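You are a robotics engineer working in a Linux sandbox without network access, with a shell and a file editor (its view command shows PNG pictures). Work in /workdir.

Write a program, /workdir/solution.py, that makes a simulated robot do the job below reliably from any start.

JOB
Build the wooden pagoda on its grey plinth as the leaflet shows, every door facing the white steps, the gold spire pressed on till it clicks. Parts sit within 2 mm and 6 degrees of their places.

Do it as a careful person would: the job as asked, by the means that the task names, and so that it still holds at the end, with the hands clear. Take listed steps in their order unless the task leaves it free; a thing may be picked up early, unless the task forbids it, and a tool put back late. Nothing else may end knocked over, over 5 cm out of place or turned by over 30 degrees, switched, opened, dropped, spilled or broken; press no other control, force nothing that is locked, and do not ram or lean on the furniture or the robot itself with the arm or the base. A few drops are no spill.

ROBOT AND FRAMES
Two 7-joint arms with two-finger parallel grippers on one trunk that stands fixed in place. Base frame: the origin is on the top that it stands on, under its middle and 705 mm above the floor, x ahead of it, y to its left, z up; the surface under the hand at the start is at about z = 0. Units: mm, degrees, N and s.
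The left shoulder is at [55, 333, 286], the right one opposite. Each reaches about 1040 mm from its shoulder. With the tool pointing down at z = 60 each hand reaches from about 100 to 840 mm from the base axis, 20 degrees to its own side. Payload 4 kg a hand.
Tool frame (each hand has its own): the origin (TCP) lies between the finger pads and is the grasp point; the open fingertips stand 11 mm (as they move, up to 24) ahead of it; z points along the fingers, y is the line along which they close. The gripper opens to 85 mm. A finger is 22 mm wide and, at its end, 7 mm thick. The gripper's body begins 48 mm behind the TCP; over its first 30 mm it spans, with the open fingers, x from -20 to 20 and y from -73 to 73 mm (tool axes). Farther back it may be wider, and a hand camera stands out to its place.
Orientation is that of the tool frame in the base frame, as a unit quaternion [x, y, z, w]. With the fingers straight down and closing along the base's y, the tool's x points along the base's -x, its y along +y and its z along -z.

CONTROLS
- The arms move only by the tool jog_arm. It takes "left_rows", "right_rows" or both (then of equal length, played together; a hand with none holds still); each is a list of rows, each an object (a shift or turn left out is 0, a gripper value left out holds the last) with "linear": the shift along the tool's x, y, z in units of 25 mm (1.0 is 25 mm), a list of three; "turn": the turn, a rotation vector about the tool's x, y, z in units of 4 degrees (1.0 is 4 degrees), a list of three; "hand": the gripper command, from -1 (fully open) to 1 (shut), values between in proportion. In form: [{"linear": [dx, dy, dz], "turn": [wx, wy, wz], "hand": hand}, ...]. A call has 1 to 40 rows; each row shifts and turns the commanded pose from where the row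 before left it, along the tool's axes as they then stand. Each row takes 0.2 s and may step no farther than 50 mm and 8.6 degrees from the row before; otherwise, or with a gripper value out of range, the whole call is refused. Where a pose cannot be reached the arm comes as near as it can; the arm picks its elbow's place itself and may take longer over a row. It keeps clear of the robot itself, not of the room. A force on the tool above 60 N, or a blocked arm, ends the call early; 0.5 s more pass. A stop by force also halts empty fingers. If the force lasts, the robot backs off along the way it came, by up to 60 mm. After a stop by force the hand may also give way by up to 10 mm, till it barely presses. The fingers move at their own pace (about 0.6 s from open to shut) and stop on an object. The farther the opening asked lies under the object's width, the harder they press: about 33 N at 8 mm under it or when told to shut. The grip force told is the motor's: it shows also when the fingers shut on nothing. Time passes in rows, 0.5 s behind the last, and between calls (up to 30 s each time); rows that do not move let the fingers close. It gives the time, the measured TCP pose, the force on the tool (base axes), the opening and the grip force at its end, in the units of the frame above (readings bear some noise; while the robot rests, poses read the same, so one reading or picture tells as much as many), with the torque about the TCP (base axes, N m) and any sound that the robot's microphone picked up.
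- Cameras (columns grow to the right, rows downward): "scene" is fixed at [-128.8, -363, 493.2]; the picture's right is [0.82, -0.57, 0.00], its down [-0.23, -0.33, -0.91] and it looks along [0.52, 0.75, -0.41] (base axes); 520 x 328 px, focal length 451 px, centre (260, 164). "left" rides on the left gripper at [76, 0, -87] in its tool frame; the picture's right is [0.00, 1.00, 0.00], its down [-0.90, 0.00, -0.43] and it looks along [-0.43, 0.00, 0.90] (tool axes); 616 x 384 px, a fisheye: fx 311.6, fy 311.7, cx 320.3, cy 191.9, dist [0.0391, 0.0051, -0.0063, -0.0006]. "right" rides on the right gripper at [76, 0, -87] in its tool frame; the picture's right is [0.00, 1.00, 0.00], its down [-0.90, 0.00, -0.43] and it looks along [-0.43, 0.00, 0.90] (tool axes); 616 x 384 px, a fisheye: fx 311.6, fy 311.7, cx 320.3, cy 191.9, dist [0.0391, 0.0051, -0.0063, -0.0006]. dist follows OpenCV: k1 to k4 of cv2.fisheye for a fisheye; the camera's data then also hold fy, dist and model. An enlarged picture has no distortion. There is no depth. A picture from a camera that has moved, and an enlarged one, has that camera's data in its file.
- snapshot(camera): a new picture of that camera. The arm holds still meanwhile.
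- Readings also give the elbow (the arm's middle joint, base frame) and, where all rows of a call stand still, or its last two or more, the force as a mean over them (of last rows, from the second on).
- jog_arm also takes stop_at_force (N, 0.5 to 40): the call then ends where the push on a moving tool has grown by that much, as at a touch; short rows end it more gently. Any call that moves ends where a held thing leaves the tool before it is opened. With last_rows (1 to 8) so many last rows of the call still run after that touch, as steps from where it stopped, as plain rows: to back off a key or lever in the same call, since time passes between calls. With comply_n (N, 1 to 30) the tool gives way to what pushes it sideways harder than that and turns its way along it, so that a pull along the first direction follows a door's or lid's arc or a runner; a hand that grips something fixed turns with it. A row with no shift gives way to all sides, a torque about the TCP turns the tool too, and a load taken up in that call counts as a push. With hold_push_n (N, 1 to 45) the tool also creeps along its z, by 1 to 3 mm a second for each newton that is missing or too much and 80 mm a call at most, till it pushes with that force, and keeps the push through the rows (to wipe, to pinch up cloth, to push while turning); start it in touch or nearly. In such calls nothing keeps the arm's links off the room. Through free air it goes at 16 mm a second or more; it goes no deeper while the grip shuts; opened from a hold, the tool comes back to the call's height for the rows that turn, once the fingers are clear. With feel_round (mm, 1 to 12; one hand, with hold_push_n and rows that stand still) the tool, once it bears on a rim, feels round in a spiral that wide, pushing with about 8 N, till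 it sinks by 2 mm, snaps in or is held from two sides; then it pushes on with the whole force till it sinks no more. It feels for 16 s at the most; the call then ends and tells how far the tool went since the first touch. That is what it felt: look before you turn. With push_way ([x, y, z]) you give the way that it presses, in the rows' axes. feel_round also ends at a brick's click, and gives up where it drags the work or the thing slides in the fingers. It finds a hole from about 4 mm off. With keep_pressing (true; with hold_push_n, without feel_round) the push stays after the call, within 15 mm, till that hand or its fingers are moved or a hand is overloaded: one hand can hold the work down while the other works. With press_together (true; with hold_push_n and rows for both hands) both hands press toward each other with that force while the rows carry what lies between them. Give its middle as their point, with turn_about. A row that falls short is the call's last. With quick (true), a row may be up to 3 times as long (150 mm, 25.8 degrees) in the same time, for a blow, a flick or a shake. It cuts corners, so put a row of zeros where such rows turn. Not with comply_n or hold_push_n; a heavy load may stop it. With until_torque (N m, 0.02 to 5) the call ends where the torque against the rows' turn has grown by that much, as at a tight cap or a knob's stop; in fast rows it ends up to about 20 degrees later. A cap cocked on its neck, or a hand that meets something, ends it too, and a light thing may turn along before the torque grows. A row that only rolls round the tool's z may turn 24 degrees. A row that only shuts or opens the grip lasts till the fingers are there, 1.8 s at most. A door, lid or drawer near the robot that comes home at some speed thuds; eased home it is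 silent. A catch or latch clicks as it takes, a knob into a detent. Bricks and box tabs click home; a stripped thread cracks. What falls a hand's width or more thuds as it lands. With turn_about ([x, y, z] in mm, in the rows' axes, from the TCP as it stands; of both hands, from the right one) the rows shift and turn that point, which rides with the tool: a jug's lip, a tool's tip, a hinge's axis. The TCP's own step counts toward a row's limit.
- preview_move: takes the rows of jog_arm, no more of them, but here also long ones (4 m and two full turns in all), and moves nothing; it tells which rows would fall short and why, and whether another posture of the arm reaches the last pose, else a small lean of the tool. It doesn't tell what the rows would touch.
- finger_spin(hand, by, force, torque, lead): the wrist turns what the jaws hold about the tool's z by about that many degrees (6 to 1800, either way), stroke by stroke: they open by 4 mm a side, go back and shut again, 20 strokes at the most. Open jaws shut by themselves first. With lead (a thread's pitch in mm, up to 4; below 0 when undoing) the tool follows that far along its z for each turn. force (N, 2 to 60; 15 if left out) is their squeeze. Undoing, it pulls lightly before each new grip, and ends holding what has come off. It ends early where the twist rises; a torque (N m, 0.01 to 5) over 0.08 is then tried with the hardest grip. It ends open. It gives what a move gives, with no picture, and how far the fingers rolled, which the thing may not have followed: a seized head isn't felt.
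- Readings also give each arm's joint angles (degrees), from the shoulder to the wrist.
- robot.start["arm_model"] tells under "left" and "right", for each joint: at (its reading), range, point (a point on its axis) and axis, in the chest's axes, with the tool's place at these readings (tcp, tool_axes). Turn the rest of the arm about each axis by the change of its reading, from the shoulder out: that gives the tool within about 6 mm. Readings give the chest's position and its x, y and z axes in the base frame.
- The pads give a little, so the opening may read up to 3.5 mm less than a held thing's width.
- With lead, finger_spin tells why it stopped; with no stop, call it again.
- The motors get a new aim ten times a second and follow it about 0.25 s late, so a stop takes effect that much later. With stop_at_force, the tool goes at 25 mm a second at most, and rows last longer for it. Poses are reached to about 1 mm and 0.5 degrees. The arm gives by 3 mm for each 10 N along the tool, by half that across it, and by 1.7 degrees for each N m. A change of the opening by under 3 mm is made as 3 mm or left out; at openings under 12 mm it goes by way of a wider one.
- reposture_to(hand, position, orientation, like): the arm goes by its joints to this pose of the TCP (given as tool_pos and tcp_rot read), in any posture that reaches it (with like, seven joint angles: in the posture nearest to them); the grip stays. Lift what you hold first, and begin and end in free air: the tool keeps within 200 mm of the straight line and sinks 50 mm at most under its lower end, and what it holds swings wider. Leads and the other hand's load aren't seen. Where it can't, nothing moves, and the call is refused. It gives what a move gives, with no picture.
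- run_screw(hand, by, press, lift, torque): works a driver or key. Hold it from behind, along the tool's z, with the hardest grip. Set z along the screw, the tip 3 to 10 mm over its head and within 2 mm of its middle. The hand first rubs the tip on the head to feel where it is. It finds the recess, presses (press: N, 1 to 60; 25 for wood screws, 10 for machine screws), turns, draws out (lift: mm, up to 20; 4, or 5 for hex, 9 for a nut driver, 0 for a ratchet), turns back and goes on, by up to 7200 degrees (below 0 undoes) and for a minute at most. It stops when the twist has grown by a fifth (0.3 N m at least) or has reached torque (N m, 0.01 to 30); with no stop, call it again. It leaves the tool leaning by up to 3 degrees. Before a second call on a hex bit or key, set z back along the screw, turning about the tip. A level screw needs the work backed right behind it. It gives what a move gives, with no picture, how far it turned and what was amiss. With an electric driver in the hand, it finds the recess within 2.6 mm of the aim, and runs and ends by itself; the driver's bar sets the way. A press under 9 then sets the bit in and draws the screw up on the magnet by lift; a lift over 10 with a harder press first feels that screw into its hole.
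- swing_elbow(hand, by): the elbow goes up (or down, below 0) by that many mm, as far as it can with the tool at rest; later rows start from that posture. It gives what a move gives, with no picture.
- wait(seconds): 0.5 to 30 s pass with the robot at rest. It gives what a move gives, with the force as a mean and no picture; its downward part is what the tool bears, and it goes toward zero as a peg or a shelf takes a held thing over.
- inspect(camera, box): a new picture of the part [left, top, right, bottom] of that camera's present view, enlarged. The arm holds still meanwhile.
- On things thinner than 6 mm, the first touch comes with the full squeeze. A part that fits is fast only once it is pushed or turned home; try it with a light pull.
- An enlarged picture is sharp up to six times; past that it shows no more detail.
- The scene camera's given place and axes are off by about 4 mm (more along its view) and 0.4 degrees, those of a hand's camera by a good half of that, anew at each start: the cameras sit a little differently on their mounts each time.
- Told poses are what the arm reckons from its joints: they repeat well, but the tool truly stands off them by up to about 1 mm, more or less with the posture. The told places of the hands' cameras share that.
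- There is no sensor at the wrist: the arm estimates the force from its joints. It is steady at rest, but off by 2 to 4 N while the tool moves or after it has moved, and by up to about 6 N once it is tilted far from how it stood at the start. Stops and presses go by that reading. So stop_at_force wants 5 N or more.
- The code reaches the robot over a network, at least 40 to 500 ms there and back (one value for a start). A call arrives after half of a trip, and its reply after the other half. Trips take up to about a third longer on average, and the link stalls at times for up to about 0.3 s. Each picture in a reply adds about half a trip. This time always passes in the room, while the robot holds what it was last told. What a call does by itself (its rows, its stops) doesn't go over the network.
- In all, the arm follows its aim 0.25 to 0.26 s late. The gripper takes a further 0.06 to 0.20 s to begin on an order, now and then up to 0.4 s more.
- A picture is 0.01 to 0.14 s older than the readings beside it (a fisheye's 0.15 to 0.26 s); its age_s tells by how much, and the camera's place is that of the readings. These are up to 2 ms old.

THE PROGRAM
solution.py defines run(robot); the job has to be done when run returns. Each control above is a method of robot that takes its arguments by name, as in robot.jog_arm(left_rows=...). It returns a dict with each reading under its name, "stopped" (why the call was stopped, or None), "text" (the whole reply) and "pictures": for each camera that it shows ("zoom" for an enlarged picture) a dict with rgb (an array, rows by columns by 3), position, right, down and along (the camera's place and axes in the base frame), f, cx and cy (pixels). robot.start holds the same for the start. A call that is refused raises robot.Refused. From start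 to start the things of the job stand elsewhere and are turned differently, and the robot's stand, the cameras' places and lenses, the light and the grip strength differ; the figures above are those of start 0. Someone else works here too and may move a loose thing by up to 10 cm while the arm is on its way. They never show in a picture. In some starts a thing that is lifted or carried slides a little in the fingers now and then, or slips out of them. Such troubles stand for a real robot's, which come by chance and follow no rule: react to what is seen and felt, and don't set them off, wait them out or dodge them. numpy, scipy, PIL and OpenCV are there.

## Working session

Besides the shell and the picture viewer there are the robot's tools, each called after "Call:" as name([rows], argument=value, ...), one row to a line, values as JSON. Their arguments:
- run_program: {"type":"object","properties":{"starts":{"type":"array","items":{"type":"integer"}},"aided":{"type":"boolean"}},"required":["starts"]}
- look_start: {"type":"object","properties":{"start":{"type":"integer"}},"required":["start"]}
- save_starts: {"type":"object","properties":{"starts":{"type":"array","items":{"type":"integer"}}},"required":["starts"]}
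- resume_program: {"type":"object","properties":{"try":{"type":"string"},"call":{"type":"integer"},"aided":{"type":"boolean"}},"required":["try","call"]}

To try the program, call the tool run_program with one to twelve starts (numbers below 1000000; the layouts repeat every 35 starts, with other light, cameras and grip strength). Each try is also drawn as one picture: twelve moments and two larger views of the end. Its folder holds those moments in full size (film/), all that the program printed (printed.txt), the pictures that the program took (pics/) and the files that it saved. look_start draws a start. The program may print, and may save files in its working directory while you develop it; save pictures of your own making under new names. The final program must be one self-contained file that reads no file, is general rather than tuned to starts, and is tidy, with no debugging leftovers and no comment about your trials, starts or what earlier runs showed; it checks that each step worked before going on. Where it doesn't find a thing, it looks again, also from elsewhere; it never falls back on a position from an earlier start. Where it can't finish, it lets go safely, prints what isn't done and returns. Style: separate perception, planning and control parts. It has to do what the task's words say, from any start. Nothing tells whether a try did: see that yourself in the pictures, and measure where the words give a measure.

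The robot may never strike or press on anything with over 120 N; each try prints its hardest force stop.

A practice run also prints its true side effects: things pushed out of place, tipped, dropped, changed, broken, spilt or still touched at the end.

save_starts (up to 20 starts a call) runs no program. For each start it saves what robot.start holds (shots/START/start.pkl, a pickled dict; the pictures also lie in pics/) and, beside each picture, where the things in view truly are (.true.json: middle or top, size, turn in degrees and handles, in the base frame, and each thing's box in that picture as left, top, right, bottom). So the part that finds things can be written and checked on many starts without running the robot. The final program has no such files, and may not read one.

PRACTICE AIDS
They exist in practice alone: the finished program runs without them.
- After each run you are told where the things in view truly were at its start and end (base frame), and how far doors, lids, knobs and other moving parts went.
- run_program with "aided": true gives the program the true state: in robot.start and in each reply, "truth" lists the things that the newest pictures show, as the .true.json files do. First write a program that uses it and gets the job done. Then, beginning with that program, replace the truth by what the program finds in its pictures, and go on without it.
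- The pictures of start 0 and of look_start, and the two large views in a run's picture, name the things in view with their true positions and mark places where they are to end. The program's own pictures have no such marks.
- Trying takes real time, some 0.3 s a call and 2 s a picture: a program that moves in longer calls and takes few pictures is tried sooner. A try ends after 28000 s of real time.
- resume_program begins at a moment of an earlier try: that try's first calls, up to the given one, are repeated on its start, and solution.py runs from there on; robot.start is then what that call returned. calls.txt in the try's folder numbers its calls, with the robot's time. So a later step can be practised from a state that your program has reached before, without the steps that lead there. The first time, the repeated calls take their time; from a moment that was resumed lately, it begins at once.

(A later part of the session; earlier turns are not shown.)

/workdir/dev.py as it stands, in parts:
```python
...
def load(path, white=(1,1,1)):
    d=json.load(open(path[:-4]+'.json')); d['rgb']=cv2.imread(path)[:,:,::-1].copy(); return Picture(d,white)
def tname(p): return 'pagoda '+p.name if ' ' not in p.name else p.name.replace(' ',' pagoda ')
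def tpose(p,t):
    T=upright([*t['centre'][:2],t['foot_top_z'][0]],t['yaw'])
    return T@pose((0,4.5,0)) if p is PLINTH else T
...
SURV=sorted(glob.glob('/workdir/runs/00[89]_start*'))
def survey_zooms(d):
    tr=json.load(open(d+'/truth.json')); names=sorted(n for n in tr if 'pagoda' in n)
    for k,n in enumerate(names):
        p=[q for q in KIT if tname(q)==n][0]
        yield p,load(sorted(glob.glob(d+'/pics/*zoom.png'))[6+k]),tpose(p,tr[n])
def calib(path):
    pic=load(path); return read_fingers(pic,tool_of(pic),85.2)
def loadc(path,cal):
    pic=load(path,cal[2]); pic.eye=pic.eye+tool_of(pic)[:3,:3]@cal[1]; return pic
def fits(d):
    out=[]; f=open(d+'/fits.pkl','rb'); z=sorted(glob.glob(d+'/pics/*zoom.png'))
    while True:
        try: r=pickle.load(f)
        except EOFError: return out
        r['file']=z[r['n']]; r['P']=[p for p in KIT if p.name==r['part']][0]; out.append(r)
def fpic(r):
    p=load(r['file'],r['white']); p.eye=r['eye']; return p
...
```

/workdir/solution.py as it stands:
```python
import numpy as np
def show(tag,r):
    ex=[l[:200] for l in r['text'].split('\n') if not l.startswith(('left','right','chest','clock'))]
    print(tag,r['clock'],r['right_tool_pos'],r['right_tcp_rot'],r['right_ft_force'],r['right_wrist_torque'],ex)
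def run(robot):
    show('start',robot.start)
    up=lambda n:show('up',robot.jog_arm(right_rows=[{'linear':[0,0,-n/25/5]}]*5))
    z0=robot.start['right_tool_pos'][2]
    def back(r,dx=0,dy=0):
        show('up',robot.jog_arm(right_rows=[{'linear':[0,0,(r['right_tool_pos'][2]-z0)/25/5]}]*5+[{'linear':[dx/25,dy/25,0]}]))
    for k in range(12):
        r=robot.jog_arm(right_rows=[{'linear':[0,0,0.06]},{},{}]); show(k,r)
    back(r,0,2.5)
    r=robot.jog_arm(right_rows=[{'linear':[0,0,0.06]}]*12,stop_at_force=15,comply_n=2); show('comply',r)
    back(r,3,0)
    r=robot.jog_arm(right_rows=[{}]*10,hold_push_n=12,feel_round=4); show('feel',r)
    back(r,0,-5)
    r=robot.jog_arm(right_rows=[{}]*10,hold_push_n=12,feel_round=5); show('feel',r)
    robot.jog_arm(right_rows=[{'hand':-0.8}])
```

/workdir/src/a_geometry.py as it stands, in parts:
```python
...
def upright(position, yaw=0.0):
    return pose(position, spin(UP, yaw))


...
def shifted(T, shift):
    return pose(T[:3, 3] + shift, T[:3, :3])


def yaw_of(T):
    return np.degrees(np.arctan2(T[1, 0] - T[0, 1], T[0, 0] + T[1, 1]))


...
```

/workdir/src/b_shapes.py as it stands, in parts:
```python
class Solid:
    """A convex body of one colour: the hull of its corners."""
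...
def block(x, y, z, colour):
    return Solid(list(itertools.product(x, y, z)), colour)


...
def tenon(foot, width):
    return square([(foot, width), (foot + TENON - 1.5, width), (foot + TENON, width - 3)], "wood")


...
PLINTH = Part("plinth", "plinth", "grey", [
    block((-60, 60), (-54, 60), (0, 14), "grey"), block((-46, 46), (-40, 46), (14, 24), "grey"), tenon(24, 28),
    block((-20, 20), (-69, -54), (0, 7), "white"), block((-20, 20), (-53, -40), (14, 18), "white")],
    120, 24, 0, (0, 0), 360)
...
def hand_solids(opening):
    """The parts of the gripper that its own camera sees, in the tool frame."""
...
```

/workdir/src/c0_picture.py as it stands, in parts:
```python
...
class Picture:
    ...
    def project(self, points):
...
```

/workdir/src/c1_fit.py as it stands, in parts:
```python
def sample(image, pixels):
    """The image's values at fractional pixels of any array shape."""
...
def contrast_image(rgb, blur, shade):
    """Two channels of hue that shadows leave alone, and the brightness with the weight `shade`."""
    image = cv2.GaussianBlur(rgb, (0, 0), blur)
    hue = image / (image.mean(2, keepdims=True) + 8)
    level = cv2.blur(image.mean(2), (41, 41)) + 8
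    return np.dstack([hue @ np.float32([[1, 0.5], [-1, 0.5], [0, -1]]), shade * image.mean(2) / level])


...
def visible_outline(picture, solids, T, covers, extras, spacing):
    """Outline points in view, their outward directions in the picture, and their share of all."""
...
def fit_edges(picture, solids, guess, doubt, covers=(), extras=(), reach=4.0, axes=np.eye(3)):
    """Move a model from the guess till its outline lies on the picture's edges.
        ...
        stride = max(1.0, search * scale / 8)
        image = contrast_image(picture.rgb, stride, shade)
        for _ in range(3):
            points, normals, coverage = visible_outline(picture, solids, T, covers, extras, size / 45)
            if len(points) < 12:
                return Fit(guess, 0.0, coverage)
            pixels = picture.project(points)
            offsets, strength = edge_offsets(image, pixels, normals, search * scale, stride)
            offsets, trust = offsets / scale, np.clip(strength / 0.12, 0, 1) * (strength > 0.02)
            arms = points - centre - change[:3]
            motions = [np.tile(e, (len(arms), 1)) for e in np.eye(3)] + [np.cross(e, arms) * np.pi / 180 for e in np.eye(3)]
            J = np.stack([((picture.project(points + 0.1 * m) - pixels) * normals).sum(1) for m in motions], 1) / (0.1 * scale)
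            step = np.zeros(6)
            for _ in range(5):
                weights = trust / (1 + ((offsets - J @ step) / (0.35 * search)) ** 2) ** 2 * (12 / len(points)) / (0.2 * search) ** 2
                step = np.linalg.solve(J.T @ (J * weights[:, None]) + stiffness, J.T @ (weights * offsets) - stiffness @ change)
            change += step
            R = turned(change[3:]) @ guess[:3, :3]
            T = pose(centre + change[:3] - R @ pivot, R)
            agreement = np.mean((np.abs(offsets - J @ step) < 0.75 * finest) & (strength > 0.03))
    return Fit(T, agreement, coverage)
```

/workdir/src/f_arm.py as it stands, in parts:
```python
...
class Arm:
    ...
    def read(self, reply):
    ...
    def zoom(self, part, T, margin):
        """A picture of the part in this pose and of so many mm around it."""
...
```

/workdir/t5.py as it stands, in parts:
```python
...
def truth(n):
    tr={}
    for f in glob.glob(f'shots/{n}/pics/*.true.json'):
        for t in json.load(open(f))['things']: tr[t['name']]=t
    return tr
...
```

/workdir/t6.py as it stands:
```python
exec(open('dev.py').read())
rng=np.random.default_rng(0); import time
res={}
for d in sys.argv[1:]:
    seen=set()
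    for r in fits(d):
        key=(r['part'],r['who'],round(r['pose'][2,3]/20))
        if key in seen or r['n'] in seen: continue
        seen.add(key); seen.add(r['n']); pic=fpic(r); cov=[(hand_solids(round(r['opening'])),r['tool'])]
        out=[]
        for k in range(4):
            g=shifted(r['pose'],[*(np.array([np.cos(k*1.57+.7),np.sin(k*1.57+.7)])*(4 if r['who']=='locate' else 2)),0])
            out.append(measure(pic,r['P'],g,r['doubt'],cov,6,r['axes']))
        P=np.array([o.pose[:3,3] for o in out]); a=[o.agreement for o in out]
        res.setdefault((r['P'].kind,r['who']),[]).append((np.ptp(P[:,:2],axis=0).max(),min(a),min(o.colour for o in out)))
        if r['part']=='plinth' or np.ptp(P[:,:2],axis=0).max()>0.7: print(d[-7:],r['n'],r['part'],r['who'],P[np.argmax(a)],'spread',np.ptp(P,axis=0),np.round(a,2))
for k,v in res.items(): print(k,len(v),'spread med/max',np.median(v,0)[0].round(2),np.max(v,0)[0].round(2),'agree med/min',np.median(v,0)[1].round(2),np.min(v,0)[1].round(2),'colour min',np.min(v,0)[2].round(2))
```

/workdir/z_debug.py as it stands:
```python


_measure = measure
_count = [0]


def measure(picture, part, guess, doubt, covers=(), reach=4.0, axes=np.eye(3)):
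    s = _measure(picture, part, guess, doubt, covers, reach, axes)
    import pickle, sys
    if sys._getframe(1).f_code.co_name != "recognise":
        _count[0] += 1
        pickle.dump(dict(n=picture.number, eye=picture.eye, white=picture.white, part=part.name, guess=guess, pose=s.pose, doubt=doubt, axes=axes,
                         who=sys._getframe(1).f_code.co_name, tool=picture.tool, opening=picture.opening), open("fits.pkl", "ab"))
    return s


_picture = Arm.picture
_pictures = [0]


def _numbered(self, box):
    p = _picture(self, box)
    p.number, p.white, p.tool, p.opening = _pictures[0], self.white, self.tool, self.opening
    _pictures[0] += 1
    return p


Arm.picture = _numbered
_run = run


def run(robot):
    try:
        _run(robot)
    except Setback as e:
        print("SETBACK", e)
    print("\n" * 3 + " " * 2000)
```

```bash
cd /workdir && python - <<'EOF'
s=open('src/c1_fit.py').read()
s=s.replace('''            for _ in range(5):
                weights = trust / (1 + ((offsets - J @ step) / (0.35 * search)) ** 2) ** 2 *''','''            for tolerance in (2, 1, 0.6, 0.4, 0.35, 0.35):
                weights = trust / (1 + ((offsets - J @ step) / (tolerance * search)) ** 2) ** 2 *''')
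s=s.replace("np.clip(strength / 0.12, 0, 1) * (strength > 0.02)","np.clip(strength / 0.12, 0, 1) ** 2")
open('src/c1_fit.py','w').write(s)
s=open('src/b_shapes.py').read()
s=s.replace('block((-60, 60), (-54, 60), (0, 14), "grey"), block((-46, 46), (-40, 46), (14, 24), "grey")','block((-59.5, 59.5), (-53.5, 59.5), (0, 14), "grey"), block((-45.5, 45.5), (-39.5, 45.5), (14, 24), "grey")')
s=s.replace('block((-20, 20), (-69, -54), (0, 7), "white"), block((-20, 20), (-53, -40), (14, 18), "white")','block((-19.7, 19.7), (-68.7, -53.5), (0, 7), "white"), block((-19.7, 19.7), (-52.5, -39.5), (14, 18), "white")')
open('src/b_shapes.py','w').write(s)
EOF
python t6.py runs/011_start*; python t4.py | grep -v _start | grep -v "^start" | cut -c1-250
```

```text
_start0 20 plinth locate [317.82 371.04   0.77] spread [0.02 0.01 0.02] [0.63 0.63 0.63 0.63]
_start0 34 large storey locate [328.08 369.93  57.2 ] spread [10.82  5.11  8.36] [0.23 0.26 0.25 0.35]
start13 17 plinth locate [286.07 -35.37   1.7 ] spread [0.02 0.02 0.04] [0.68 0.68 0.68 0.68]
start13 29 large storey locate [285.97 -25.41  66.22] spread [2.01 8.95 2.04] [0.44 0.3  0.3  0.3 ]
start20 21 plinth locate [326.74 363.44  -1.39] spread [0.02 0.09 0.21] [0.35 0.37 0.35 0.35]
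_start8 17 plinth locate [323.44 -68.98   2.48] spread [0.01 0.01 0.  ] [0.66 0.66 0.66 0.66]
('storey', 'locate') 12 spread med/max 0.01 10.82 agree med/min 1.0 0.23 colour min 0.06
('storey', 'grasp') 6 spread med/max 0.0 0.01 agree med/min 1.0 0.99 colour min 0.57
('plinth', 'locate') 4 spread med/max 0.02 0.09 agree med/min 0.64 0.35 colour min 0.83
('storey', 'measure_load') 12 spread med/max 0.02 0.04 agree med/min 1.0 0.99 colour min 0.65
('roof', 'locate') 6 spread med/max 0.01 0.05 agree med/min 0.97 0.88 colour min 0.73
('roof', 'grasp') 3 spread med/max 0.03 0.05 agree med/min 0.92 0.77 colour min 0.92
('roof', 'measure_load') 6 spread med/max 0.07 0.34 agree med/min 0.88 0.79 colour min 0.77
('spire', 'locate') 2 spread med/max 0.04 0.05 agree med/min 0.95 0.95 colour min 0.49
('spire', 'grasp') 1 spread med/max 0.01 0.01 agree med/min 0.99 0.99 colour min 0.97
('spire', 'measure_load') 2 spread med/max 0.03 0.03 agree med/min 1.0 0.99 colour min 0.89
     ppl 0.99,0.81/0.00 1mm-0True|lst 0.84,0.99/1.10 3mm-0|lro 0.95,1.00/1.01 2mm+0|mst 0.96,0.97/0.91 1mm-0|mro 0.94,0.95/0.96 2mm-0|sst 0.87,0.83/1.00 2mm-0|sro 0.95,0.96/0.76 3mm-0|ssp 0.97,0.96/0.00 1mm+0
     ppl 0.99,0.73/0.00 2mm-0True|lst 0.96,0.83/1.15 2mm-0|lro 0.99,0.99/0.74 2mm+0|mst 0.97,0.98/1.04 2mm-0|mro 0.99,1.00/0.96 2mm-0|sst 0.92,0.96/0.89 2mm-1|sro 0.93,0.94/0.71 2mm+0|ssp 0.91,0.79/0.00 2mm+0
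     ppl 1.00,0.78/0.00 0mm-1True|lst 0.96,0.86/1.05 2mm-0|lro 0.99,0.98/0.87 2mm-0|mst 0.98,0.96/0.73 0mm+0|mro 1.00,0.90/0.89 1mm-0|sst 0.94,0.81/0.76 1mm+0|sro 0.81,0.88/0.68 3mm-0|ssp 0.95,0.82/0.00 2mm+0
     ppl 1.00,0.80/0.00 6mm+0True|lst 0.89,0.83/0.98 6mm-0|lro 0.93,0.81/0.78 6mm+0|mst 0.93,0.90/0.89 7mm+0|mro 0.97,0.94/0.85 6mm+0|sst 0.95,0.88/0.86 7mm+0|sro 0.96,0.81/0.69 6mm+0|ssp 0.98,0.93/0.00 8mm-0
     ppl 0.99,0.82/0.00 1mm+1True|lst 0.89,0.94/0.86 5mm-0|lro 0.96,1.00/0.72 5mm-0|mst 0.95,0.89/1.07 3mm+0|mro 0.90,0.92/0.93 3mm+0|sst 0.86,0.97/0.80 1mm+0|sro 0.95,0.85/0.78 4mm-0|ssp 0.95,0.95/0.00 5mm+0
     ppl 0.98,0.75/0.00 4mm+0True|lst 0.95,0.97/1.16 3mm-1|lro 0.98,1.00/1.09 3mm-1|mst 0.95,0.97/1.05 4mm+0|mro 0.85,0.85/0.89 4mm-0|sst 0.93,0.95/0.90 4mm-0|sro 0.97,0.98/0.92 4mm-0|ssp 0.90,0.94/0.00 4mm+0
     ppl 0.98,0.76/0.00 1mm-0True|lst 0.95,0.87/0.92 4mm-0|lro 0.97,0.99/0.89 3mm+0|mst 0.89,0.92/0.99 1mm-1|mro 0.97,0.92/0.90 0mm-1|sst 0.82,0.81/0.92 0mm-0|sro 0.79,0.81/0.73 5mm+0|ssp 0.92,0.91/0.00 4mm+0
     ppl 0.98,0.90/0.00 1mm-0True|lst 0.88,1.00/1.08 5mm-0|lro 0.96,0.99/0.99 4mm-0|mst 0.96,0.95/0.95 3mm+0|mro 0.97,1.00/0.89 2mm+0|sst 0.96,0.93/0.90 3mm+0|sro 0.96,0.98/0.72 4mm-0|ssp 0.98,0.95/0.00 4mm-0
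     ppl 0.98,0.71/0.00 3mm+1True|lst 0.97,0.99/0.80 7mm-0|lro 0.99,0.93/0.70 6mm-0|mst 0.94,0.94/0.86 3mm+1|mro 0.99,0.91/0.83 3mm+1|sst 0.87,0.94/0.77 3mm+0|sro 0.77,0.88/0.57 7mm-0|ssp 0.92,0.79/0.00 6mm-0
```

```bash
cd /workdir && cat > p7.py <<'EOF'
exec(open('dev.py').read())
from scipy.optimize import least_squares
data=[]
for d in SURV:
    z=sorted(glob.glob(d+'/pics/*zoom.png')); cal=[calib(z[2]),calib(z[5])]
    tr=json.load(open(d+'/truth.json')); names=sorted(n for n in tr if 'pagoda' in n)
    p=PLINTH; Tt=tpose(p,tr[tname(p)])
    data.append([loadc(z[6+names.index(tname(p))],cal[0 if Tt[1,3]>0 else 1]),Tt,[]])
for d in glob.glob('runs/011_start*'):
    F=fits(d); r=[r for r in F if r['part']=='plinth'][0]; h=[x for x in F if x['who']=='measure_load'][0]
    data.append([fpic(r),upright([*r['pose'][:2,3],0],yaw_of(r['pose'])),[(hand_solids(56),r['tool']),(h['P'].solids,h['pose'])]])
for D in data:
    D[1]=max((fit_edges(D[0],[tenon(24,28)],shifted(D[1],(dx,dy,0)),[8,8,0.01,0,0,.3],reach=4) for dx in (-4,0,4) for dy in (-4,0,4)),key=lambda f:f.agreement).pose
def slab(a,f,b,z0,z1,c):
    return Solid([(x*(a-k),y,z) for z,k in ((z0,c),(z0+c,0),(z1-c,0),(z1,c)) for x in (-1,1) for y in (-f+k,b-k)],'grey')
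def build(v):
    a,f1,b1,h1,u,f2,b2,h2,c=v
    return [slab(a,f1,b1,0,h1,c),slab(u,f2,b2,h1-3,h2,c),tenon(24,28)]
v=np.array([60,54,60,14,46,40,46,24,1.0]); steps=PLINTH.solids[3:]
ims=[contrast_image(D[0].rgb,1.2,0.4) for D in data]
def score(v,Ts):
    S=build(v); s=[]
    for D,im,T in zip(data,ims,Ts):
        P,N,_=visible_outline(D[0],S,T,D[2],steps,2.0); px=D[0].project(P)
        s.append(np.sqrt(np.linalg.norm(sample(im,px+N)-sample(im,px-N),axis=1)).mean())
    return np.mean(s)
Ts=[D[1] for D in data]
for it in range(5):
    F=[fit_edges(D[0],build(v),T,[2,2,1,0.2,0.2,1],D[2],steps,reach=1.5) for D,T in zip(data,Ts)]; Ts=[f.pose for f in F]
    for k in range(len(v)):
        c=v[k]+np.linspace(-1,1,9)*(2.0,1.2,.8,.5,.3)[it]; c=c[c>0.05]
        v[k]=c[np.argmax([score(np.r_[v[:k],x,v[k+1:]],Ts) for x in c])]
    print(v,np.round([f.agreement for f in F],2),np.round([T[2,3] for T in Ts[-4:]],1),flush=True)
EOF
python p7.py
```

```text
Traceback (most recent call last):
  File "/workdir/p7.py", line 29, in <module>
    F=[fit_edges(D[0],build(v),T,[2,2,1,0.2,0.2,1],D[2],steps,reach=1.5) for D,T in zip(data,Ts)]; Ts=[f.pose for f in F]
       ~~~~~~~~~^^^^^^^^^^^^^^^^^^^^^^^^^^^^^^^^^^^^^^^^^^^^^^^^^^^^^^^^
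  File "<string>", line 392, in fit_edges
  File "<string>", line 345, in visible_outline
  File "<string>", line 101, in outline
IndexError: index 6 is out of bounds for axis 0 with size 6
```

```bash
cd /workdir && cat mk.sh && wc -l src/* && cat src/a_geometry.py src/b_shapes.py
```

```text
#!/bin/sh
cd /workdir && cat src/[a-h]*.py > solution.py
[ "$1" = final ] || cat z_debug.py >> solution.py
python -c "import ast;ast.parse(open('solution.py').read())" && wc -l solution.py
   76 src/a_geometry.py
  170 src/b_shapes.py
   69 src/c0_picture.py
   94 src/c1_fit.py
  161 src/c2_find.py
   85 src/d_kinematics.py
  195 src/e_plan.py
   98 src/f_arm.py
  293 src/g_build.py
 1241 total
import functools
import itertools
from dataclasses import dataclass, field

import cv2
import numpy as np
from scipy.spatial import ConvexHull
from scipy.spatial.distance import cdist
from scipy.spatial.transform import Rotation

# ======================================================================
# Geometry
# ======================================================================
UP = np.array([0.0, 0.0, 1.0])
POINTING_DOWN = np.diag([-1.0, 1.0, -1.0])


def unit(v):
    v = np.asarray(v, float)
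    return v / np.maximum(np.linalg.norm(v, axis=-1, keepdims=True), 1e-12)


def wrap(degrees, period=360.0):
    return (degrees + period / 2) % period - period / 2


def spin(axis, degrees):
    """Rotation matrices about one axis, for one angle or an array of them."""
    x, y, z = axis
    cross = np.array([[0, -z, y], [z, 0, -x], [-y, x, 0]], float)
    a = np.radians(degrees)[..., None, None]
    return np.eye(3) + np.sin(a) * cross + (1 - np.cos(a)) * (cross @ cross)


def pose(position=(0, 0, 0), rotation=np.eye(3)):
    T = np.eye(4)
    T[:3, :3], T[:3, 3] = rotation, position
    return T


def upright(position, yaw=0.0):
    return pose(position, spin(UP, yaw))


def inverse(T):
    return pose(-T[:3, :3].T @ T[:3, 3], T[:3, :3].T)


def apply(T, points):
    return np.asarray(points, float) @ T[:3, :3].T + T[:3, 3]


def shifted(T, shift):
    return pose(T[:3, 3] + shift, T[:3, :3])


def yaw_of(T):
    return np.degrees(np.arctan2(T[1, 0] - T[0, 1], T[0, 0] + T[1, 1]))


def tilt_of(T):
    return np.degrees(np.arccos(np.clip(T[2, 2], -1, 1)))


def turn_between(A, B):
    """Rotation vector in degrees that takes frame A to frame B, in A's axes."""
    return np.degrees(Rotation.from_matrix(A[:3, :3].T @ B[:3, :3]).as_rotvec())


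def turned(degrees):
    return Rotation.from_rotvec(np.radians(degrees)).as_matrix()


def tool_axes(yaw, pitch=0.0):
    """Fingers down, turned about the vertical, then leant about the closing line."""
    return spin(UP, yaw) @ POINTING_DOWN @ spin((0, 1, 0), pitch)


class Solid:
    """A convex body of one colour: the hull of its corners."""

    def __init__(self, corners, colour):
        self.corners, self.colour = np.asarray(corners, float), colour
        hull = ConvexHull(self.corners)
        self.middle = self.corners.mean(0)
        self.triangles, self.facets = self.corners[hull.simplices], hull.equations
        self.planes = np.unique(hull.equations.round(5), axis=0)
        pairs = [(i, j, np.delete(hull.simplices[i], k)) for i, row in enumerate(hull.neighbors)
                 for k, j in enumerate(row) if i < j]
        self.sides = np.array([p[:2] for p in pairs])
        self.edges = self.corners[np.array([p[2] for p in pairs])]

    def outline(self, eye, spacing):
        """Points and directions along the outline that is seen from the eye."""
        facing = self.facets[:, :3] @ eye + self.facets[:, 3] > 0
        a, b = self.edges[facing[self.sides[:, 0]] != facing[self.sides[:, 1]]].transpose(1, 0, 2)
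        lengths = np.linalg.norm(b - a, axis=1)
        ends = np.cumsum(lengths)
        along = np.arange(spacing / 2, ends[-1] if len(ends) else 0, spacing)
        i = np.searchsorted(ends, along)
        directions = unit(b - a)[i]
        return b[i] - directions * (ends[i] - along)[:, None], directions

    def skin(self, spacing):
        """Points spread evenly over the surface, with their normals."""
        a, b, c = self.triangles.transpose(1, 0, 2)
        ends = np.cumsum(np.linalg.norm(np.cross(b - a, c - a), axis=1) / 2)
        i = np.searchsorted(ends, np.arange(0.5, ends[-1] / spacing ** 2) * spacing ** 2)
        u, v = (np.arange(len(i)) * np.array([[0.754878], [0.569840]]) + 0.5) % 1
        u, v = np.where(u + v > 1, [1 - u, 1 - v], [u, v])
        return a[i] + u[:, None] * (b - a)[i] + v[:, None] * (c - a)[i], self.facets[i, :3]

    def hides(self, eye, points, margin=-0.25):
        """Whether the body, grown by the margin, stands between the eye and each point."""
        start = self.planes[:, :3] @ eye + self.planes[:, 3] - margin
        rate = (points - eye) @ self.planes[:, :3].T
        rate[np.abs(rate) < 1e-9] = 1e-9
        t = -start / rate
        return np.where(rate < 0, t, 0).max(1).clip(0) < np.where(rate > 0, t, 1).min(1).clip(None, 1)

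    def distance(self, points):
        """Distance of the points from the body; somewhat short off its edges."""
        return (points @ self.planes[:, :3].T + self.planes[:, 3]).max(-1)


def block(x, y, z, colour):
    return Solid(list(itertools.product(x, y, z)), colour)


def square(profile, colour):
    """A square body through (height, width) pairs."""
    return Solid([(sx * w / 2, sy * w / 2, z) for z, w in profile for sx in (-1, 1) for sy in (-1, 1)], colour)


def lathed(profile, colour):
    """A round body through (height, diameter) pairs."""
    angles = np.linspace(0, 2 * np.pi, 24, endpoint=False)
    return Solid([(d / 2 * np.cos(a), d / 2 * np.sin(a), z) for z, d in profile for a in angles], colour)


def hidden(eye, points, bodies, margin=-0.25):
    """Whether any of the (solids, pose) bodies hides each point from the eye."""
    result = np.zeros(len(points), bool)
    for solids, T in bodies:
        back = inverse(T)
        local_eye, local = apply(back, eye), apply(back, points)
        for solid in solids:
            result |= solid.hides(local_eye, local, margin)
    return result


# ======================================================================
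# The kit (each part's origin is the middle of its underside, -y its front)
# ======================================================================
TENON = 10.0
TRAY_FLOOR = 6.0


@dataclass(eq=False)
class Part:
    name: str
    kind: str
    colour: str
    solids: list
    width: float
    seat: float         # height at which the next part rests on this one
    grip_width: float
    grip_span: tuple    # heights between which the pads may bear
    period: float       # turn after which its shape repeats; 0 if round
    extras: list = field(default_factory=list)

    @property
    def corners(self):
        return np.vstack([solid.corners for solid in self.solids])

    def shell(self):
        """Points along the edges of its main body."""
        edges = self.solids[0].edges
        points = np.linspace(edges[:, 0], edges[:, 1], 5).reshape(-1, 3)
        return points[np.unique(np.round(points / 12), axis=0, return_index=True)[1]]

    @property
    def height(self):
        return self.corners[:, 2].max()

    @property
    def middle(self):
        return np.array([0, 0, self.height / 2])


def tenon(foot, width):
    return square([(foot, width), (foot + TENON - 1.5, width), (foot + TENON, width - 3)], "wood")


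def storey(size, width, tenon_width):
    solids = [square([(0, width), (34, width)], "red"), tenon(34, tenon_width)]
    return Part(f"{size} storey", "storey", "red", solids, width, 34, width, (11, 34), 90)


def roof(size, width, collar, top, seat=26):
    solids = [square([(0, width), (4, width), (16, collar + 2)], "green"),
              square([(16, collar), (26, collar)], "gold"), *top]
    inner, outer = collar / 2 + 1, width / 2 + 1
    ribs = [Solid(apply(upright((0, 0, 0), yaw), [(r + s, r - s, z + up) for r, z in ((inner, 15), (outer, 5))
                                                  for s in (-1.5, 1.5) for up in (0, 4)]), "gold")
            for yaw in (0, 90, 180, 270)]
    return Part(f"{size} roof", "roof", "green", solids, width, seat, collar, (17.5, 26), 90, ribs)


PLINTH = Part("plinth", "plinth", "grey", [
    block((-59.5, 59.5), (-53.5, 59.5), (0, 14), "grey"), block((-45.5, 45.5), (-39.5, 45.5), (14, 24), "grey"), tenon(24, 28),
    block((-19.7, 19.7), (-68.7, -53.5), (0, 7), "white"), block((-19.7, 19.7), (-52.5, -39.5), (14, 18), "white")],
    120, 24, 0, (0, 0), 360)
SPIRE = Part("spire", "spire", "gold", [
    lathed([(0, 20), (16, 20), (19, 12)], "gold"), lathed([(19, 11), (23, 16), (27, 9)], "gold"),
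    lathed([(27, 8), (30, 11), (40, 2)], "gold")], 20, 40, 20, (6, 16), 0)
PIN = [lathed([(26, 10), (28, 10)], "wood"), lathed([(28, 6), (35, 6), (36, 4)], "wood")]
LEAFLET_ORDER = [
    storey("large", 56, 28), roof("large", 100, 34, [tenon(26, 24)]),
    storey("medium", 48, 24), roof("medium", 86, 30, [tenon(26, 20)]),
    storey("small", 40, 20), roof("small", 72, 26, PIN, 28), SPIRE]
KIT = [PLINTH, *LEAFLET_ORDER]


def fingertip(opening):
    """How far the fingertips stand ahead of the TCP; their linkage swings them forward."""
    return np.sqrt(57.15 ** 2 - (opening / 2 - 5) ** 2) - 32.0


def pads(opening):
    tip = fingertip(opening)
    profile = ((10.8, 37.5), (10.8, 4), (9.6, 1.2), (6.8, 0))
    return [Solid([(sx * x, sy * (opening / 2 + y), tip - back) for x, back in profile for sx in (-1, 1) for y in (0, 7)],
                  "grey") for sy in (-1, 1)]


@functools.cache
def hand_solids(opening):
    """The parts of the gripper that its own camera sees, in the tool frame."""
    tip, half = fingertip(opening), opening / 2
    fingers = [block((-11, 11), (s * (half + 6), s * (half + 14)), (tip - 40, tip - 6), "black") for s in (-1, 1)]
    links = [Solid([(x, s * y, z) for x in (-19, 19) for y, z in
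                    ((half - 2, tip - 40), (half + 30, tip - 36), (half + 32, tip - 52), (70, -85), (10, -85))], "black")
             for s in (-1, 1)]
    return [*pads(opening), *fingers, *links]
```

```bash
cd /workdir && cat src/c0_picture.py src/c1_fit.py src/c2_find.py
```

```text
# ======================================================================
# Perception
# ======================================================================
def ramp(values, zero, one):
    return np.clip((values - zero) / (one - zero), 0, 1)


class Picture:
    """A picture with its camera; `white` is the colour that a neutral grey has in it."""

    def __init__(self, data, white=(1, 1, 1)):
        self.rgb = np.asarray(data["rgb"]).astype(np.float32) * np.float32(np.mean(white) / np.array(white))
        self.height, self.width = self.rgb.shape[:2]
        axes = np.array([data["right"], data["down"], data["along"]], float).T
        self.axes = Rotation.from_matrix(axes).as_matrix()
        self.eye = np.array(data["position"], float)
        self.focal = np.array([data["f"], data.get("fy", data["f"])], float)
        self.centre = np.array([data["cx"], data["cy"]], float) - 0.5
        self.fisheye = np.array(data["dist"], float) if data.get("model") == "fisheye" else None

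    @property
    def pose(self):
        return pose(self.eye, self.axes)

    def colours(self):
        """How surely each pixel has each of the kit's colours, from 0 to 1."""
        r, g, b = np.log(cv2.GaussianBlur(self.rgb, (0, 0), 1.2) + 2).transpose(2, 0, 1)
        warm, yellow = r - g, g - b
        return {"red": ramp(warm, 0.42, 0.68) * ramp(yellow, 0.70, 0.45),
                "green": ramp(warm, -0.12, -0.40) * ramp(yellow, 0.15, 0.35),
                "gold": ramp(yellow, 0.52, 0.70) * ramp(warm, -0.05, 0.10) * ramp(warm, 0.65, 0.50),
                "grey": ramp(yellow, 0.25, 0.13) * ramp(yellow, -0.30, -0.18) * ramp(np.abs(warm), 0.22, 0.13)}

    def _bent(self, angle):
        return angle * (1 + sum(k * angle ** (2 * i + 2) for i, k in enumerate(self.fisheye)))

    def project(self, points):
        c = (np.asarray(points, float) - self.eye) @ self.axes
        if self.fisheye is None:
            flat = c[..., :2] / np.maximum(c[..., 2:], 1e-3)
        else:
            r = np.maximum(np.linalg.norm(c[..., :2], axis=-1, keepdims=True), 1e-9)
            flat = c[..., :2] / r * self._bent(np.minimum(np.arctan2(r, c[..., 2:]), 1.5))
        return flat * self.focal + self.centre

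    def rays(self, pixels):
        flat = (np.asarray(pixels, float) - self.centre) / self.focal
        if self.fisheye is not None:
            r = np.maximum(np.linalg.norm(flat, axis=-1, keepdims=True), 1e-9)
            angles = np.linspace(0, 1.4, 200)
            flat = flat / r * np.tan(np.interp(r, self._bent(angles), angles))
        return unit(np.concatenate([flat, np.ones_like(flat[..., :1])], -1) @ self.axes.T)

    def on_level(self, pixels, z):
        """Where the pixels' rays meet the level plane at height z."""
        rays = self.rays(pixels)
        return self.eye + rays * (z - self.eye[2]) / np.minimum(rays[..., 2:], -1e-3)

    def inside(self, pixels, border=1.0):
        limit = np.array([self.width, self.height]) - 1 - border
        return ((pixels >= border) & (pixels <= limit)).all(-1)

    def scale(self, point):
        """Pixels per millimetre at a point."""
        offset = np.asarray(point) - self.eye
        return self.focal[0] / (np.linalg.norm(offset) if self.fisheye is not None else abs(offset @ self.axes[:, 2]))


def sample(image, pixels):
    """The image's values at fractional pixels of any array shape."""
    flat = np.asarray(pixels, np.float32).reshape(-1, 2)
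    rows = -(-len(flat) // 1024)
    grid = np.resize(flat, (rows, 1024, 2)) if len(flat) else np.zeros((1, 1, 2), np.float32)
    values = cv2.remap(image, grid, None, cv2.INTER_LINEAR, borderMode=cv2.BORDER_REPLICATE)
    return values.reshape(-1, *image.shape[2:])[:len(flat)].reshape(*np.shape(pixels)[:-1], *image.shape[2:])


def contrast_image(rgb, blur, shade):
    """Two channels of hue that shadows leave alone, and the brightness with the weight `shade`."""
    image = cv2.GaussianBlur(rgb, (0, 0), blur)
    hue = image / (image.mean(2, keepdims=True) + 8)
    level = cv2.blur(image.mean(2), (41, 41)) + 8
    return np.dstack([hue @ np.float32([[1, 0.5], [-1, 0.5], [0, -1]]), shade * image.mean(2) / level])


@dataclass
class Fit:
    pose: np.ndarray
    agreement: float    # share of the outline that lies on edges of the picture
    coverage: float     # share of the outline that the picture shows


def visible_outline(picture, solids, T, covers, extras, spacing):
    """Outline points in view, their outward directions in the picture, and their share of all."""
    eye = apply(inverse(T), picture.eye)
    parts = [solid.outline(eye, spacing) for solid in solids]
    middles = np.vstack([np.tile(solid.middle, (len(p), 1)) for solid, (p, _) in zip(solids, parts)])
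    local, directions = (np.vstack(column) for column in zip(*parts))
    own = ~hidden(eye, local, [(solids, np.eye(4))]) & ~hidden(eye, local, [(extras, np.eye(4))], 0.5)
    points = apply(T, local[own])
    pixels = picture.project(points)
    along = unit(picture.project(apply(T, local[own] + 0.2 * directions[own])) - pixels)
    normals = along[:, ::-1] * [1, -1]
    normals *= np.sign(((pixels - picture.project(apply(T, middles[own]))) * normals).sum(1))[:, None]
    shown = picture.inside(pixels, 4) & ~hidden(picture.eye, points, covers, 1.0)
    return points[shown], normals[shown], shown.mean() if len(shown) else 0.0


def edge_offsets(image, pixels, normals, reach, stride):
    """How far along each normal the best edge lies, in pixels, and its strength."""
    steps = np.arange(-np.ceil(reach / stride) - 2, np.ceil(reach / stride) + 3) * stride
    tangents = normals[:, ::-1] * [1, -1]
    grid = pixels[:, None] + steps[:, None] * normals[:, None]
    profile = sum(sample(image, grid + k * stride * tangents[:, None]) for k in (-2, 0, 2)) / 3
    slope = np.linalg.norm(profile[:, 2:] - profile[:, :-2], axis=-1)
    before, here, after = slope[:, :-2], slope[:, 1:-1], slope[:, 2:]
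    peaks = np.where((here >= before) & (here > after), here, 0)
    best = (peaks * np.exp(-0.5 * (steps[2:-2] / reach) ** 2)).argmax(1)
    a, b, c = (v[np.arange(len(best)), best] for v in (before, here, after))
    fraction = np.clip(0.5 * (a - c) / np.minimum(a - 2 * b + c, -1e-9), -0.5, 0.5)
    return steps[2:-2][best] + fraction * stride, peaks[np.arange(len(best)), best]


def fit_edges(picture, solids, guess, doubt, covers=(), extras=(), reach=4.0, axes=np.eye(3)):
    """Move a model from the guess till its outline lies on the picture's edges.

    `doubt` holds how far the guess may be off: three shifts (mm) and three turns
    (degrees) along the given axes. `reach` is the first search distance in mm.
    """
    pivot = np.mean([solid.middle for solid in solids], 0)
    centre = apply(guess, pivot)
    scale = picture.scale(centre)
    size = np.ptp(np.vstack([solid.corners for solid in solids]), axis=0).max()
    frame = np.kron(np.eye(2), axes)
    stiffness = frame @ np.diag(1 / np.maximum(doubt, 1e-3) ** 2) @ frame.T
    change, T, agreement, coverage = np.zeros(6), guess, 0.0, 0.0
    finest = max(0.6, 2.0 / scale)
    hued = len({solid.colour for solid in solids} - {"grey"}) > 0
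    for search, shade in zip(np.geomspace(max(reach, finest), finest, 4), (0.1, 0.1, 0.3, 0.5) if hued else (0.6,) * 4):
        stride = max(1.0, search * scale / 8)
        image = contrast_image(picture.rgb, stride, shade)
        for _ in range(3):
            points, normals, coverage = visible_outline(picture, solids, T, covers, extras, size / 45)
            if len(points) < 12:
                return Fit(guess, 0.0, coverage)
            pixels = picture.project(points)
            offsets, strength = edge_offsets(image, pixels, normals, search * scale, stride)
            offsets, trust = offsets / scale, np.clip(strength / 0.12, 0, 1) ** 2
            arms = points - centre - change[:3]
            motions = [np.tile(e, (len(arms), 1)) for e in np.eye(3)] + [np.cross(e, arms) * np.pi / 180 for e in np.eye(3)]
            J = np.stack([((picture.project(points + 0.1 * m) - pixels) * normals).sum(1) for m in motions], 1) / (0.1 * scale)
            step = np.zeros(6)
            for tolerance in (2, 1, 0.6, 0.4, 0.35, 0.35):
                weights = trust / (1 + ((offsets - J @ step) / (tolerance * search)) ** 2) ** 2 * (12 / len(points)) / (0.2 * search) ** 2
                step = np.linalg.solve(J.T @ (J * weights[:, None]) + stiffness, J.T @ (weights * offsets) - stiffness @ change)
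            change += step
            R = turned(change[3:]) @ guess[:3, :3]
            T = pose(centre + change[:3] - R @ pivot, R)
            agreement = np.mean((np.abs(offsets - J @ step) < 0.75 * finest) & (strength > 0.03))
    return Fit(T, agreement, coverage)


@functools.cache
def skin_of(part):
    """Surface points of a part, their normals, and which of them have its main colour."""
    skins = [solid.skin(part.width / 13) for solid in part.solids]
    coloured = [np.full(len(points), solid.colour in (part.colour, "white")) for solid, (points, _) in zip(part.solids, skins)]
    return *(np.vstack(column) for column in zip(*skins)), np.concatenate(coloured)


def colour_pattern(part, T, eye):
    """Points that should show the part's colour, and points on and around it that should not."""
    eye = apply(inverse(T), eye)
    points, normals, coloured = skin_of(part)
    facing = (unit(eye - points) * normals).sum(1)
    seen = facing > 0.25 + 0.75 * (np.arange(len(points)) * 0.618034 % 1)
    seen &= ~hidden(eye, points, [(part.solids + part.extras, np.eye(4))])
    rims = []
    for solid in part.solids:
        rim, directions = solid.outline(eye, part.width / 12)
        across = unit(np.cross(directions, rim - eye))
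        rims.append(rim + across * np.sign((across * (rim - solid.middle)).sum(1))[:, None] * (1.5 + 0.03 * part.width))
    rim = np.vstack(rims)
    rim = rim[~hidden(eye, eye + 2 * (rim - eye), [(part.solids, np.eye(4))], 1.0)]
    return apply(T, points[seen & coloured]), apply(T, np.vstack([points[seen & ~coloured], rim]))


def colour_scores(picture, part, T, shifts, covers=()):
    """How well the part's colour pattern matches at each shift of its pose; 1 is perfect."""
    means = []
    for points in colour_pattern(part, T, picture.eye):
        points = points[~hidden(picture.eye, points, covers, 1.0)]
        pixels = picture.project(points + np.reshape(shifts, (-1, 1, 3)))
        shown = picture.inside(pixels)
        means.append((sample(picture.colours[part.colour], pixels) * shown).sum(1) / np.maximum(shown.sum(1), 0.5 * len(points) + 1))
    return means[0] - means[1]


def match_colour(picture, part, guess, radius, yaws=(0,), covers=()):
    """The best score and pose among level shifts and turns of the guess."""
    step = max(1.0, part.width / 20, radius / 12)
    line = np.arange(-np.ceil(radius / step), np.ceil(radius / step) + 1) * step
    shifts = np.array([(x, y, 0) for x in line for y in line])
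    middle, best = apply(guess, part.middle), (-1.0, guess)
    for yaw in yaws:
        T = upright(middle, yaw) @ upright(-middle) @ guess
        scores = colour_scores(picture, part, T, shifts, covers) - 0.01 * np.linalg.norm(shifts, axis=1) / max(radius, 1)
        best = max(best, (scores.max(), shifted(T, shifts[scores.argmax()])), key=lambda found: found[0])
    return best


def all_yaws(part, T):
    """The turns about the vertical that give a part in this pose a new look."""
    period = part.period if tilt_of(T) < 5 else 360
    return np.arange(0, max(period, 1), 10)


def colour_patches(picture, part, floor):
    """Middles and half sizes of the patches that could be the part."""
    mask = sum(picture.colours[colour] for colour in {part.colour, *(extra.colour for extra in part.extras)}) > 0.5
    scale = picture.scale(picture.on_level(np.array([picture.width, picture.height]) / 2, floor))
    gap, speck = (np.ones((2 * int(scale * size) + 1,) * 2, np.uint8) for size in (1.5, part.width / 14))
    mask = cv2.morphologyEx(cv2.morphologyEx(mask.astype(np.uint8), cv2.MORPH_CLOSE, gap), cv2.MORPH_OPEN, speck)
    for contour in cv2.findContours(mask, cv2.RETR_LIST, cv2.CHAIN_APPROX_SIMPLE)[0]:
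        ground = picture.on_level(cv2.convexHull(contour)[:, 0], floor + part.height / 3)
        area = cv2.contourArea(ground[:, :2].astype(np.float32)) if len(ground) > 2 else 0
        if 0.4 < area / part.width ** 2 < 6:
            yield (ground.min(0) + ground.max(0)) / 2, np.ptp(ground, axis=0).max() / 2


def set_at(part, stance, middle):
    """The part in this stance with its middle over a point."""
    return shifted(stance, (middle - apply(stance, part.middle)) * [1, 1, 0])


def candidates(picture, part, stances, covers=()):
    """Scores and rough poses of what looks like the part, for each way that it may lie."""
    for middle, half in colour_patches(picture, part, TRAY_FLOOR / 2):
        radius = 8 + max(0, half - part.width / 2) * 0.7
        for stance in stances:
            score, T = match_colour(picture, part, set_at(part, stance, middle), radius, all_yaws(part, stance), covers)
            if score > 0.4:
                yield score, T


@dataclass
class Sighting:
    pose: np.ndarray
    colour: float
    agreement: float
    coverage: float

    @property
    def quality(self):
        return self.colour + self.agreement

    @property
    def good(self):
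        return self.colour > 0.5 and self.agreement > 0.5 and self.quality > 1.35 and self.coverage > 0.35


def measure(picture, part, guess, doubt, covers=(), reach=4.0, axes=np.eye(3)):
    """Fit the part's outline near the guess and judge the result."""
    fit = fit_edges(picture, part.solids, guess, doubt, covers, part.extras, reach, axes)
    return Sighting(fit.pose, colour_scores(picture, part, fit.pose, np.zeros(3), covers)[0], fit.agreement, fit.coverage)


def recognise(picture, part, guess, radius, doubt, covers=()):
    """The best sighting of the part near the guess, however it is turned about the vertical."""
    yaws = all_yaws(part, guess)
    found = []
    for quarter in np.array_split(yaws, max(1, len(yaws) // 9)):
        score, T = match_colour(picture, part, guess, radius, quarter, covers)
        found.append(measure(picture, part, T, doubt, covers) if score > 0.35 else Sighting(T, score, 0, 0))
    return max(found, key=lambda sighting: sighting.quality)


def steps_show(picture, T):
    """Whether the plinth in this pose has its pale steps at its front."""
    def brightness(ys, z):
        points = apply(T, [(x, y, z) for x in np.linspace(-14, 14, 8) for y in ys])
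        return np.log(np.median(sample(picture.rgb, picture.project(points))) + 2)

    return brightness((-50, -47, -44), 18) - brightness((-35, -32, -29), 24) > 0.1


def wall_kinds(picture, part, T, covers=()):
    """'door', 'window' or None for a storey's front, right, back and left wall."""
    kinds = []
    for yaw in (0, 90, 180, 270):
        wall = T @ upright((0, 0, 0), yaw) @ pose((0, -part.width / 2, 0))

        def patch(xs, zs):
            return apply(wall, [(x * part.width, 0, z) for x in xs for z in zs])

        across = np.linspace(-0.1, 0.1, 9)
        patches = patch(across, (4, 5.5, 7)), patch(across, np.linspace(14, 21, 8)), patch((-0.38, 0.38), np.linspace(6, 26, 8))
        points = np.vstack(patches)
        facing = unit(picture.eye - wall[:3, 3]) @ -wall[:3, 1]
        if facing < 0.17 or hidden(picture.eye, points, covers, 1.0).any() or not picture.inside(picture.project(points)).all():
            kinds.append(None)
            continue
        foot, middle, side = (np.log(sample(picture.rgb, picture.project(p)).mean(0) + 2) for p in patches)
        foot, middle = foot - side, middle - side
        if foot[0] < -0.25 and middle[0] < -0.25:
            kinds.append("door")
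        elif foot[0] > -0.2 and middle[1] > 0.3 and middle[0] > -0.05:
            kinds.append("window")
        else:
            kinds.append(None)
    return kinds


def read_fingers(picture, tool, opening):
    """From the open pads: the camera's misplacement (tool axes) and the colour of grey."""
    fit = max((fit_edges(picture, pads(opening), tool @ pose((0, 0, depth)), [4, 4, 4, 0, 0, 0]) for depth in (-4, 0, 4)),
              key=lambda found: found.agreement)
    tip = fingertip(opening)
    sides = [(10.8, s * (opening / 2 + y), tip - back) for s in (-1, 1) for y in (3.5, 4.5, 5.5) for back in range(7, 33)]
    white = sample(picture.rgb, picture.project(apply(fit.pose, sides))).mean(0)
    return fit.agreement, -apply(inverse(tool), fit.pose[:3, 3]), white
```

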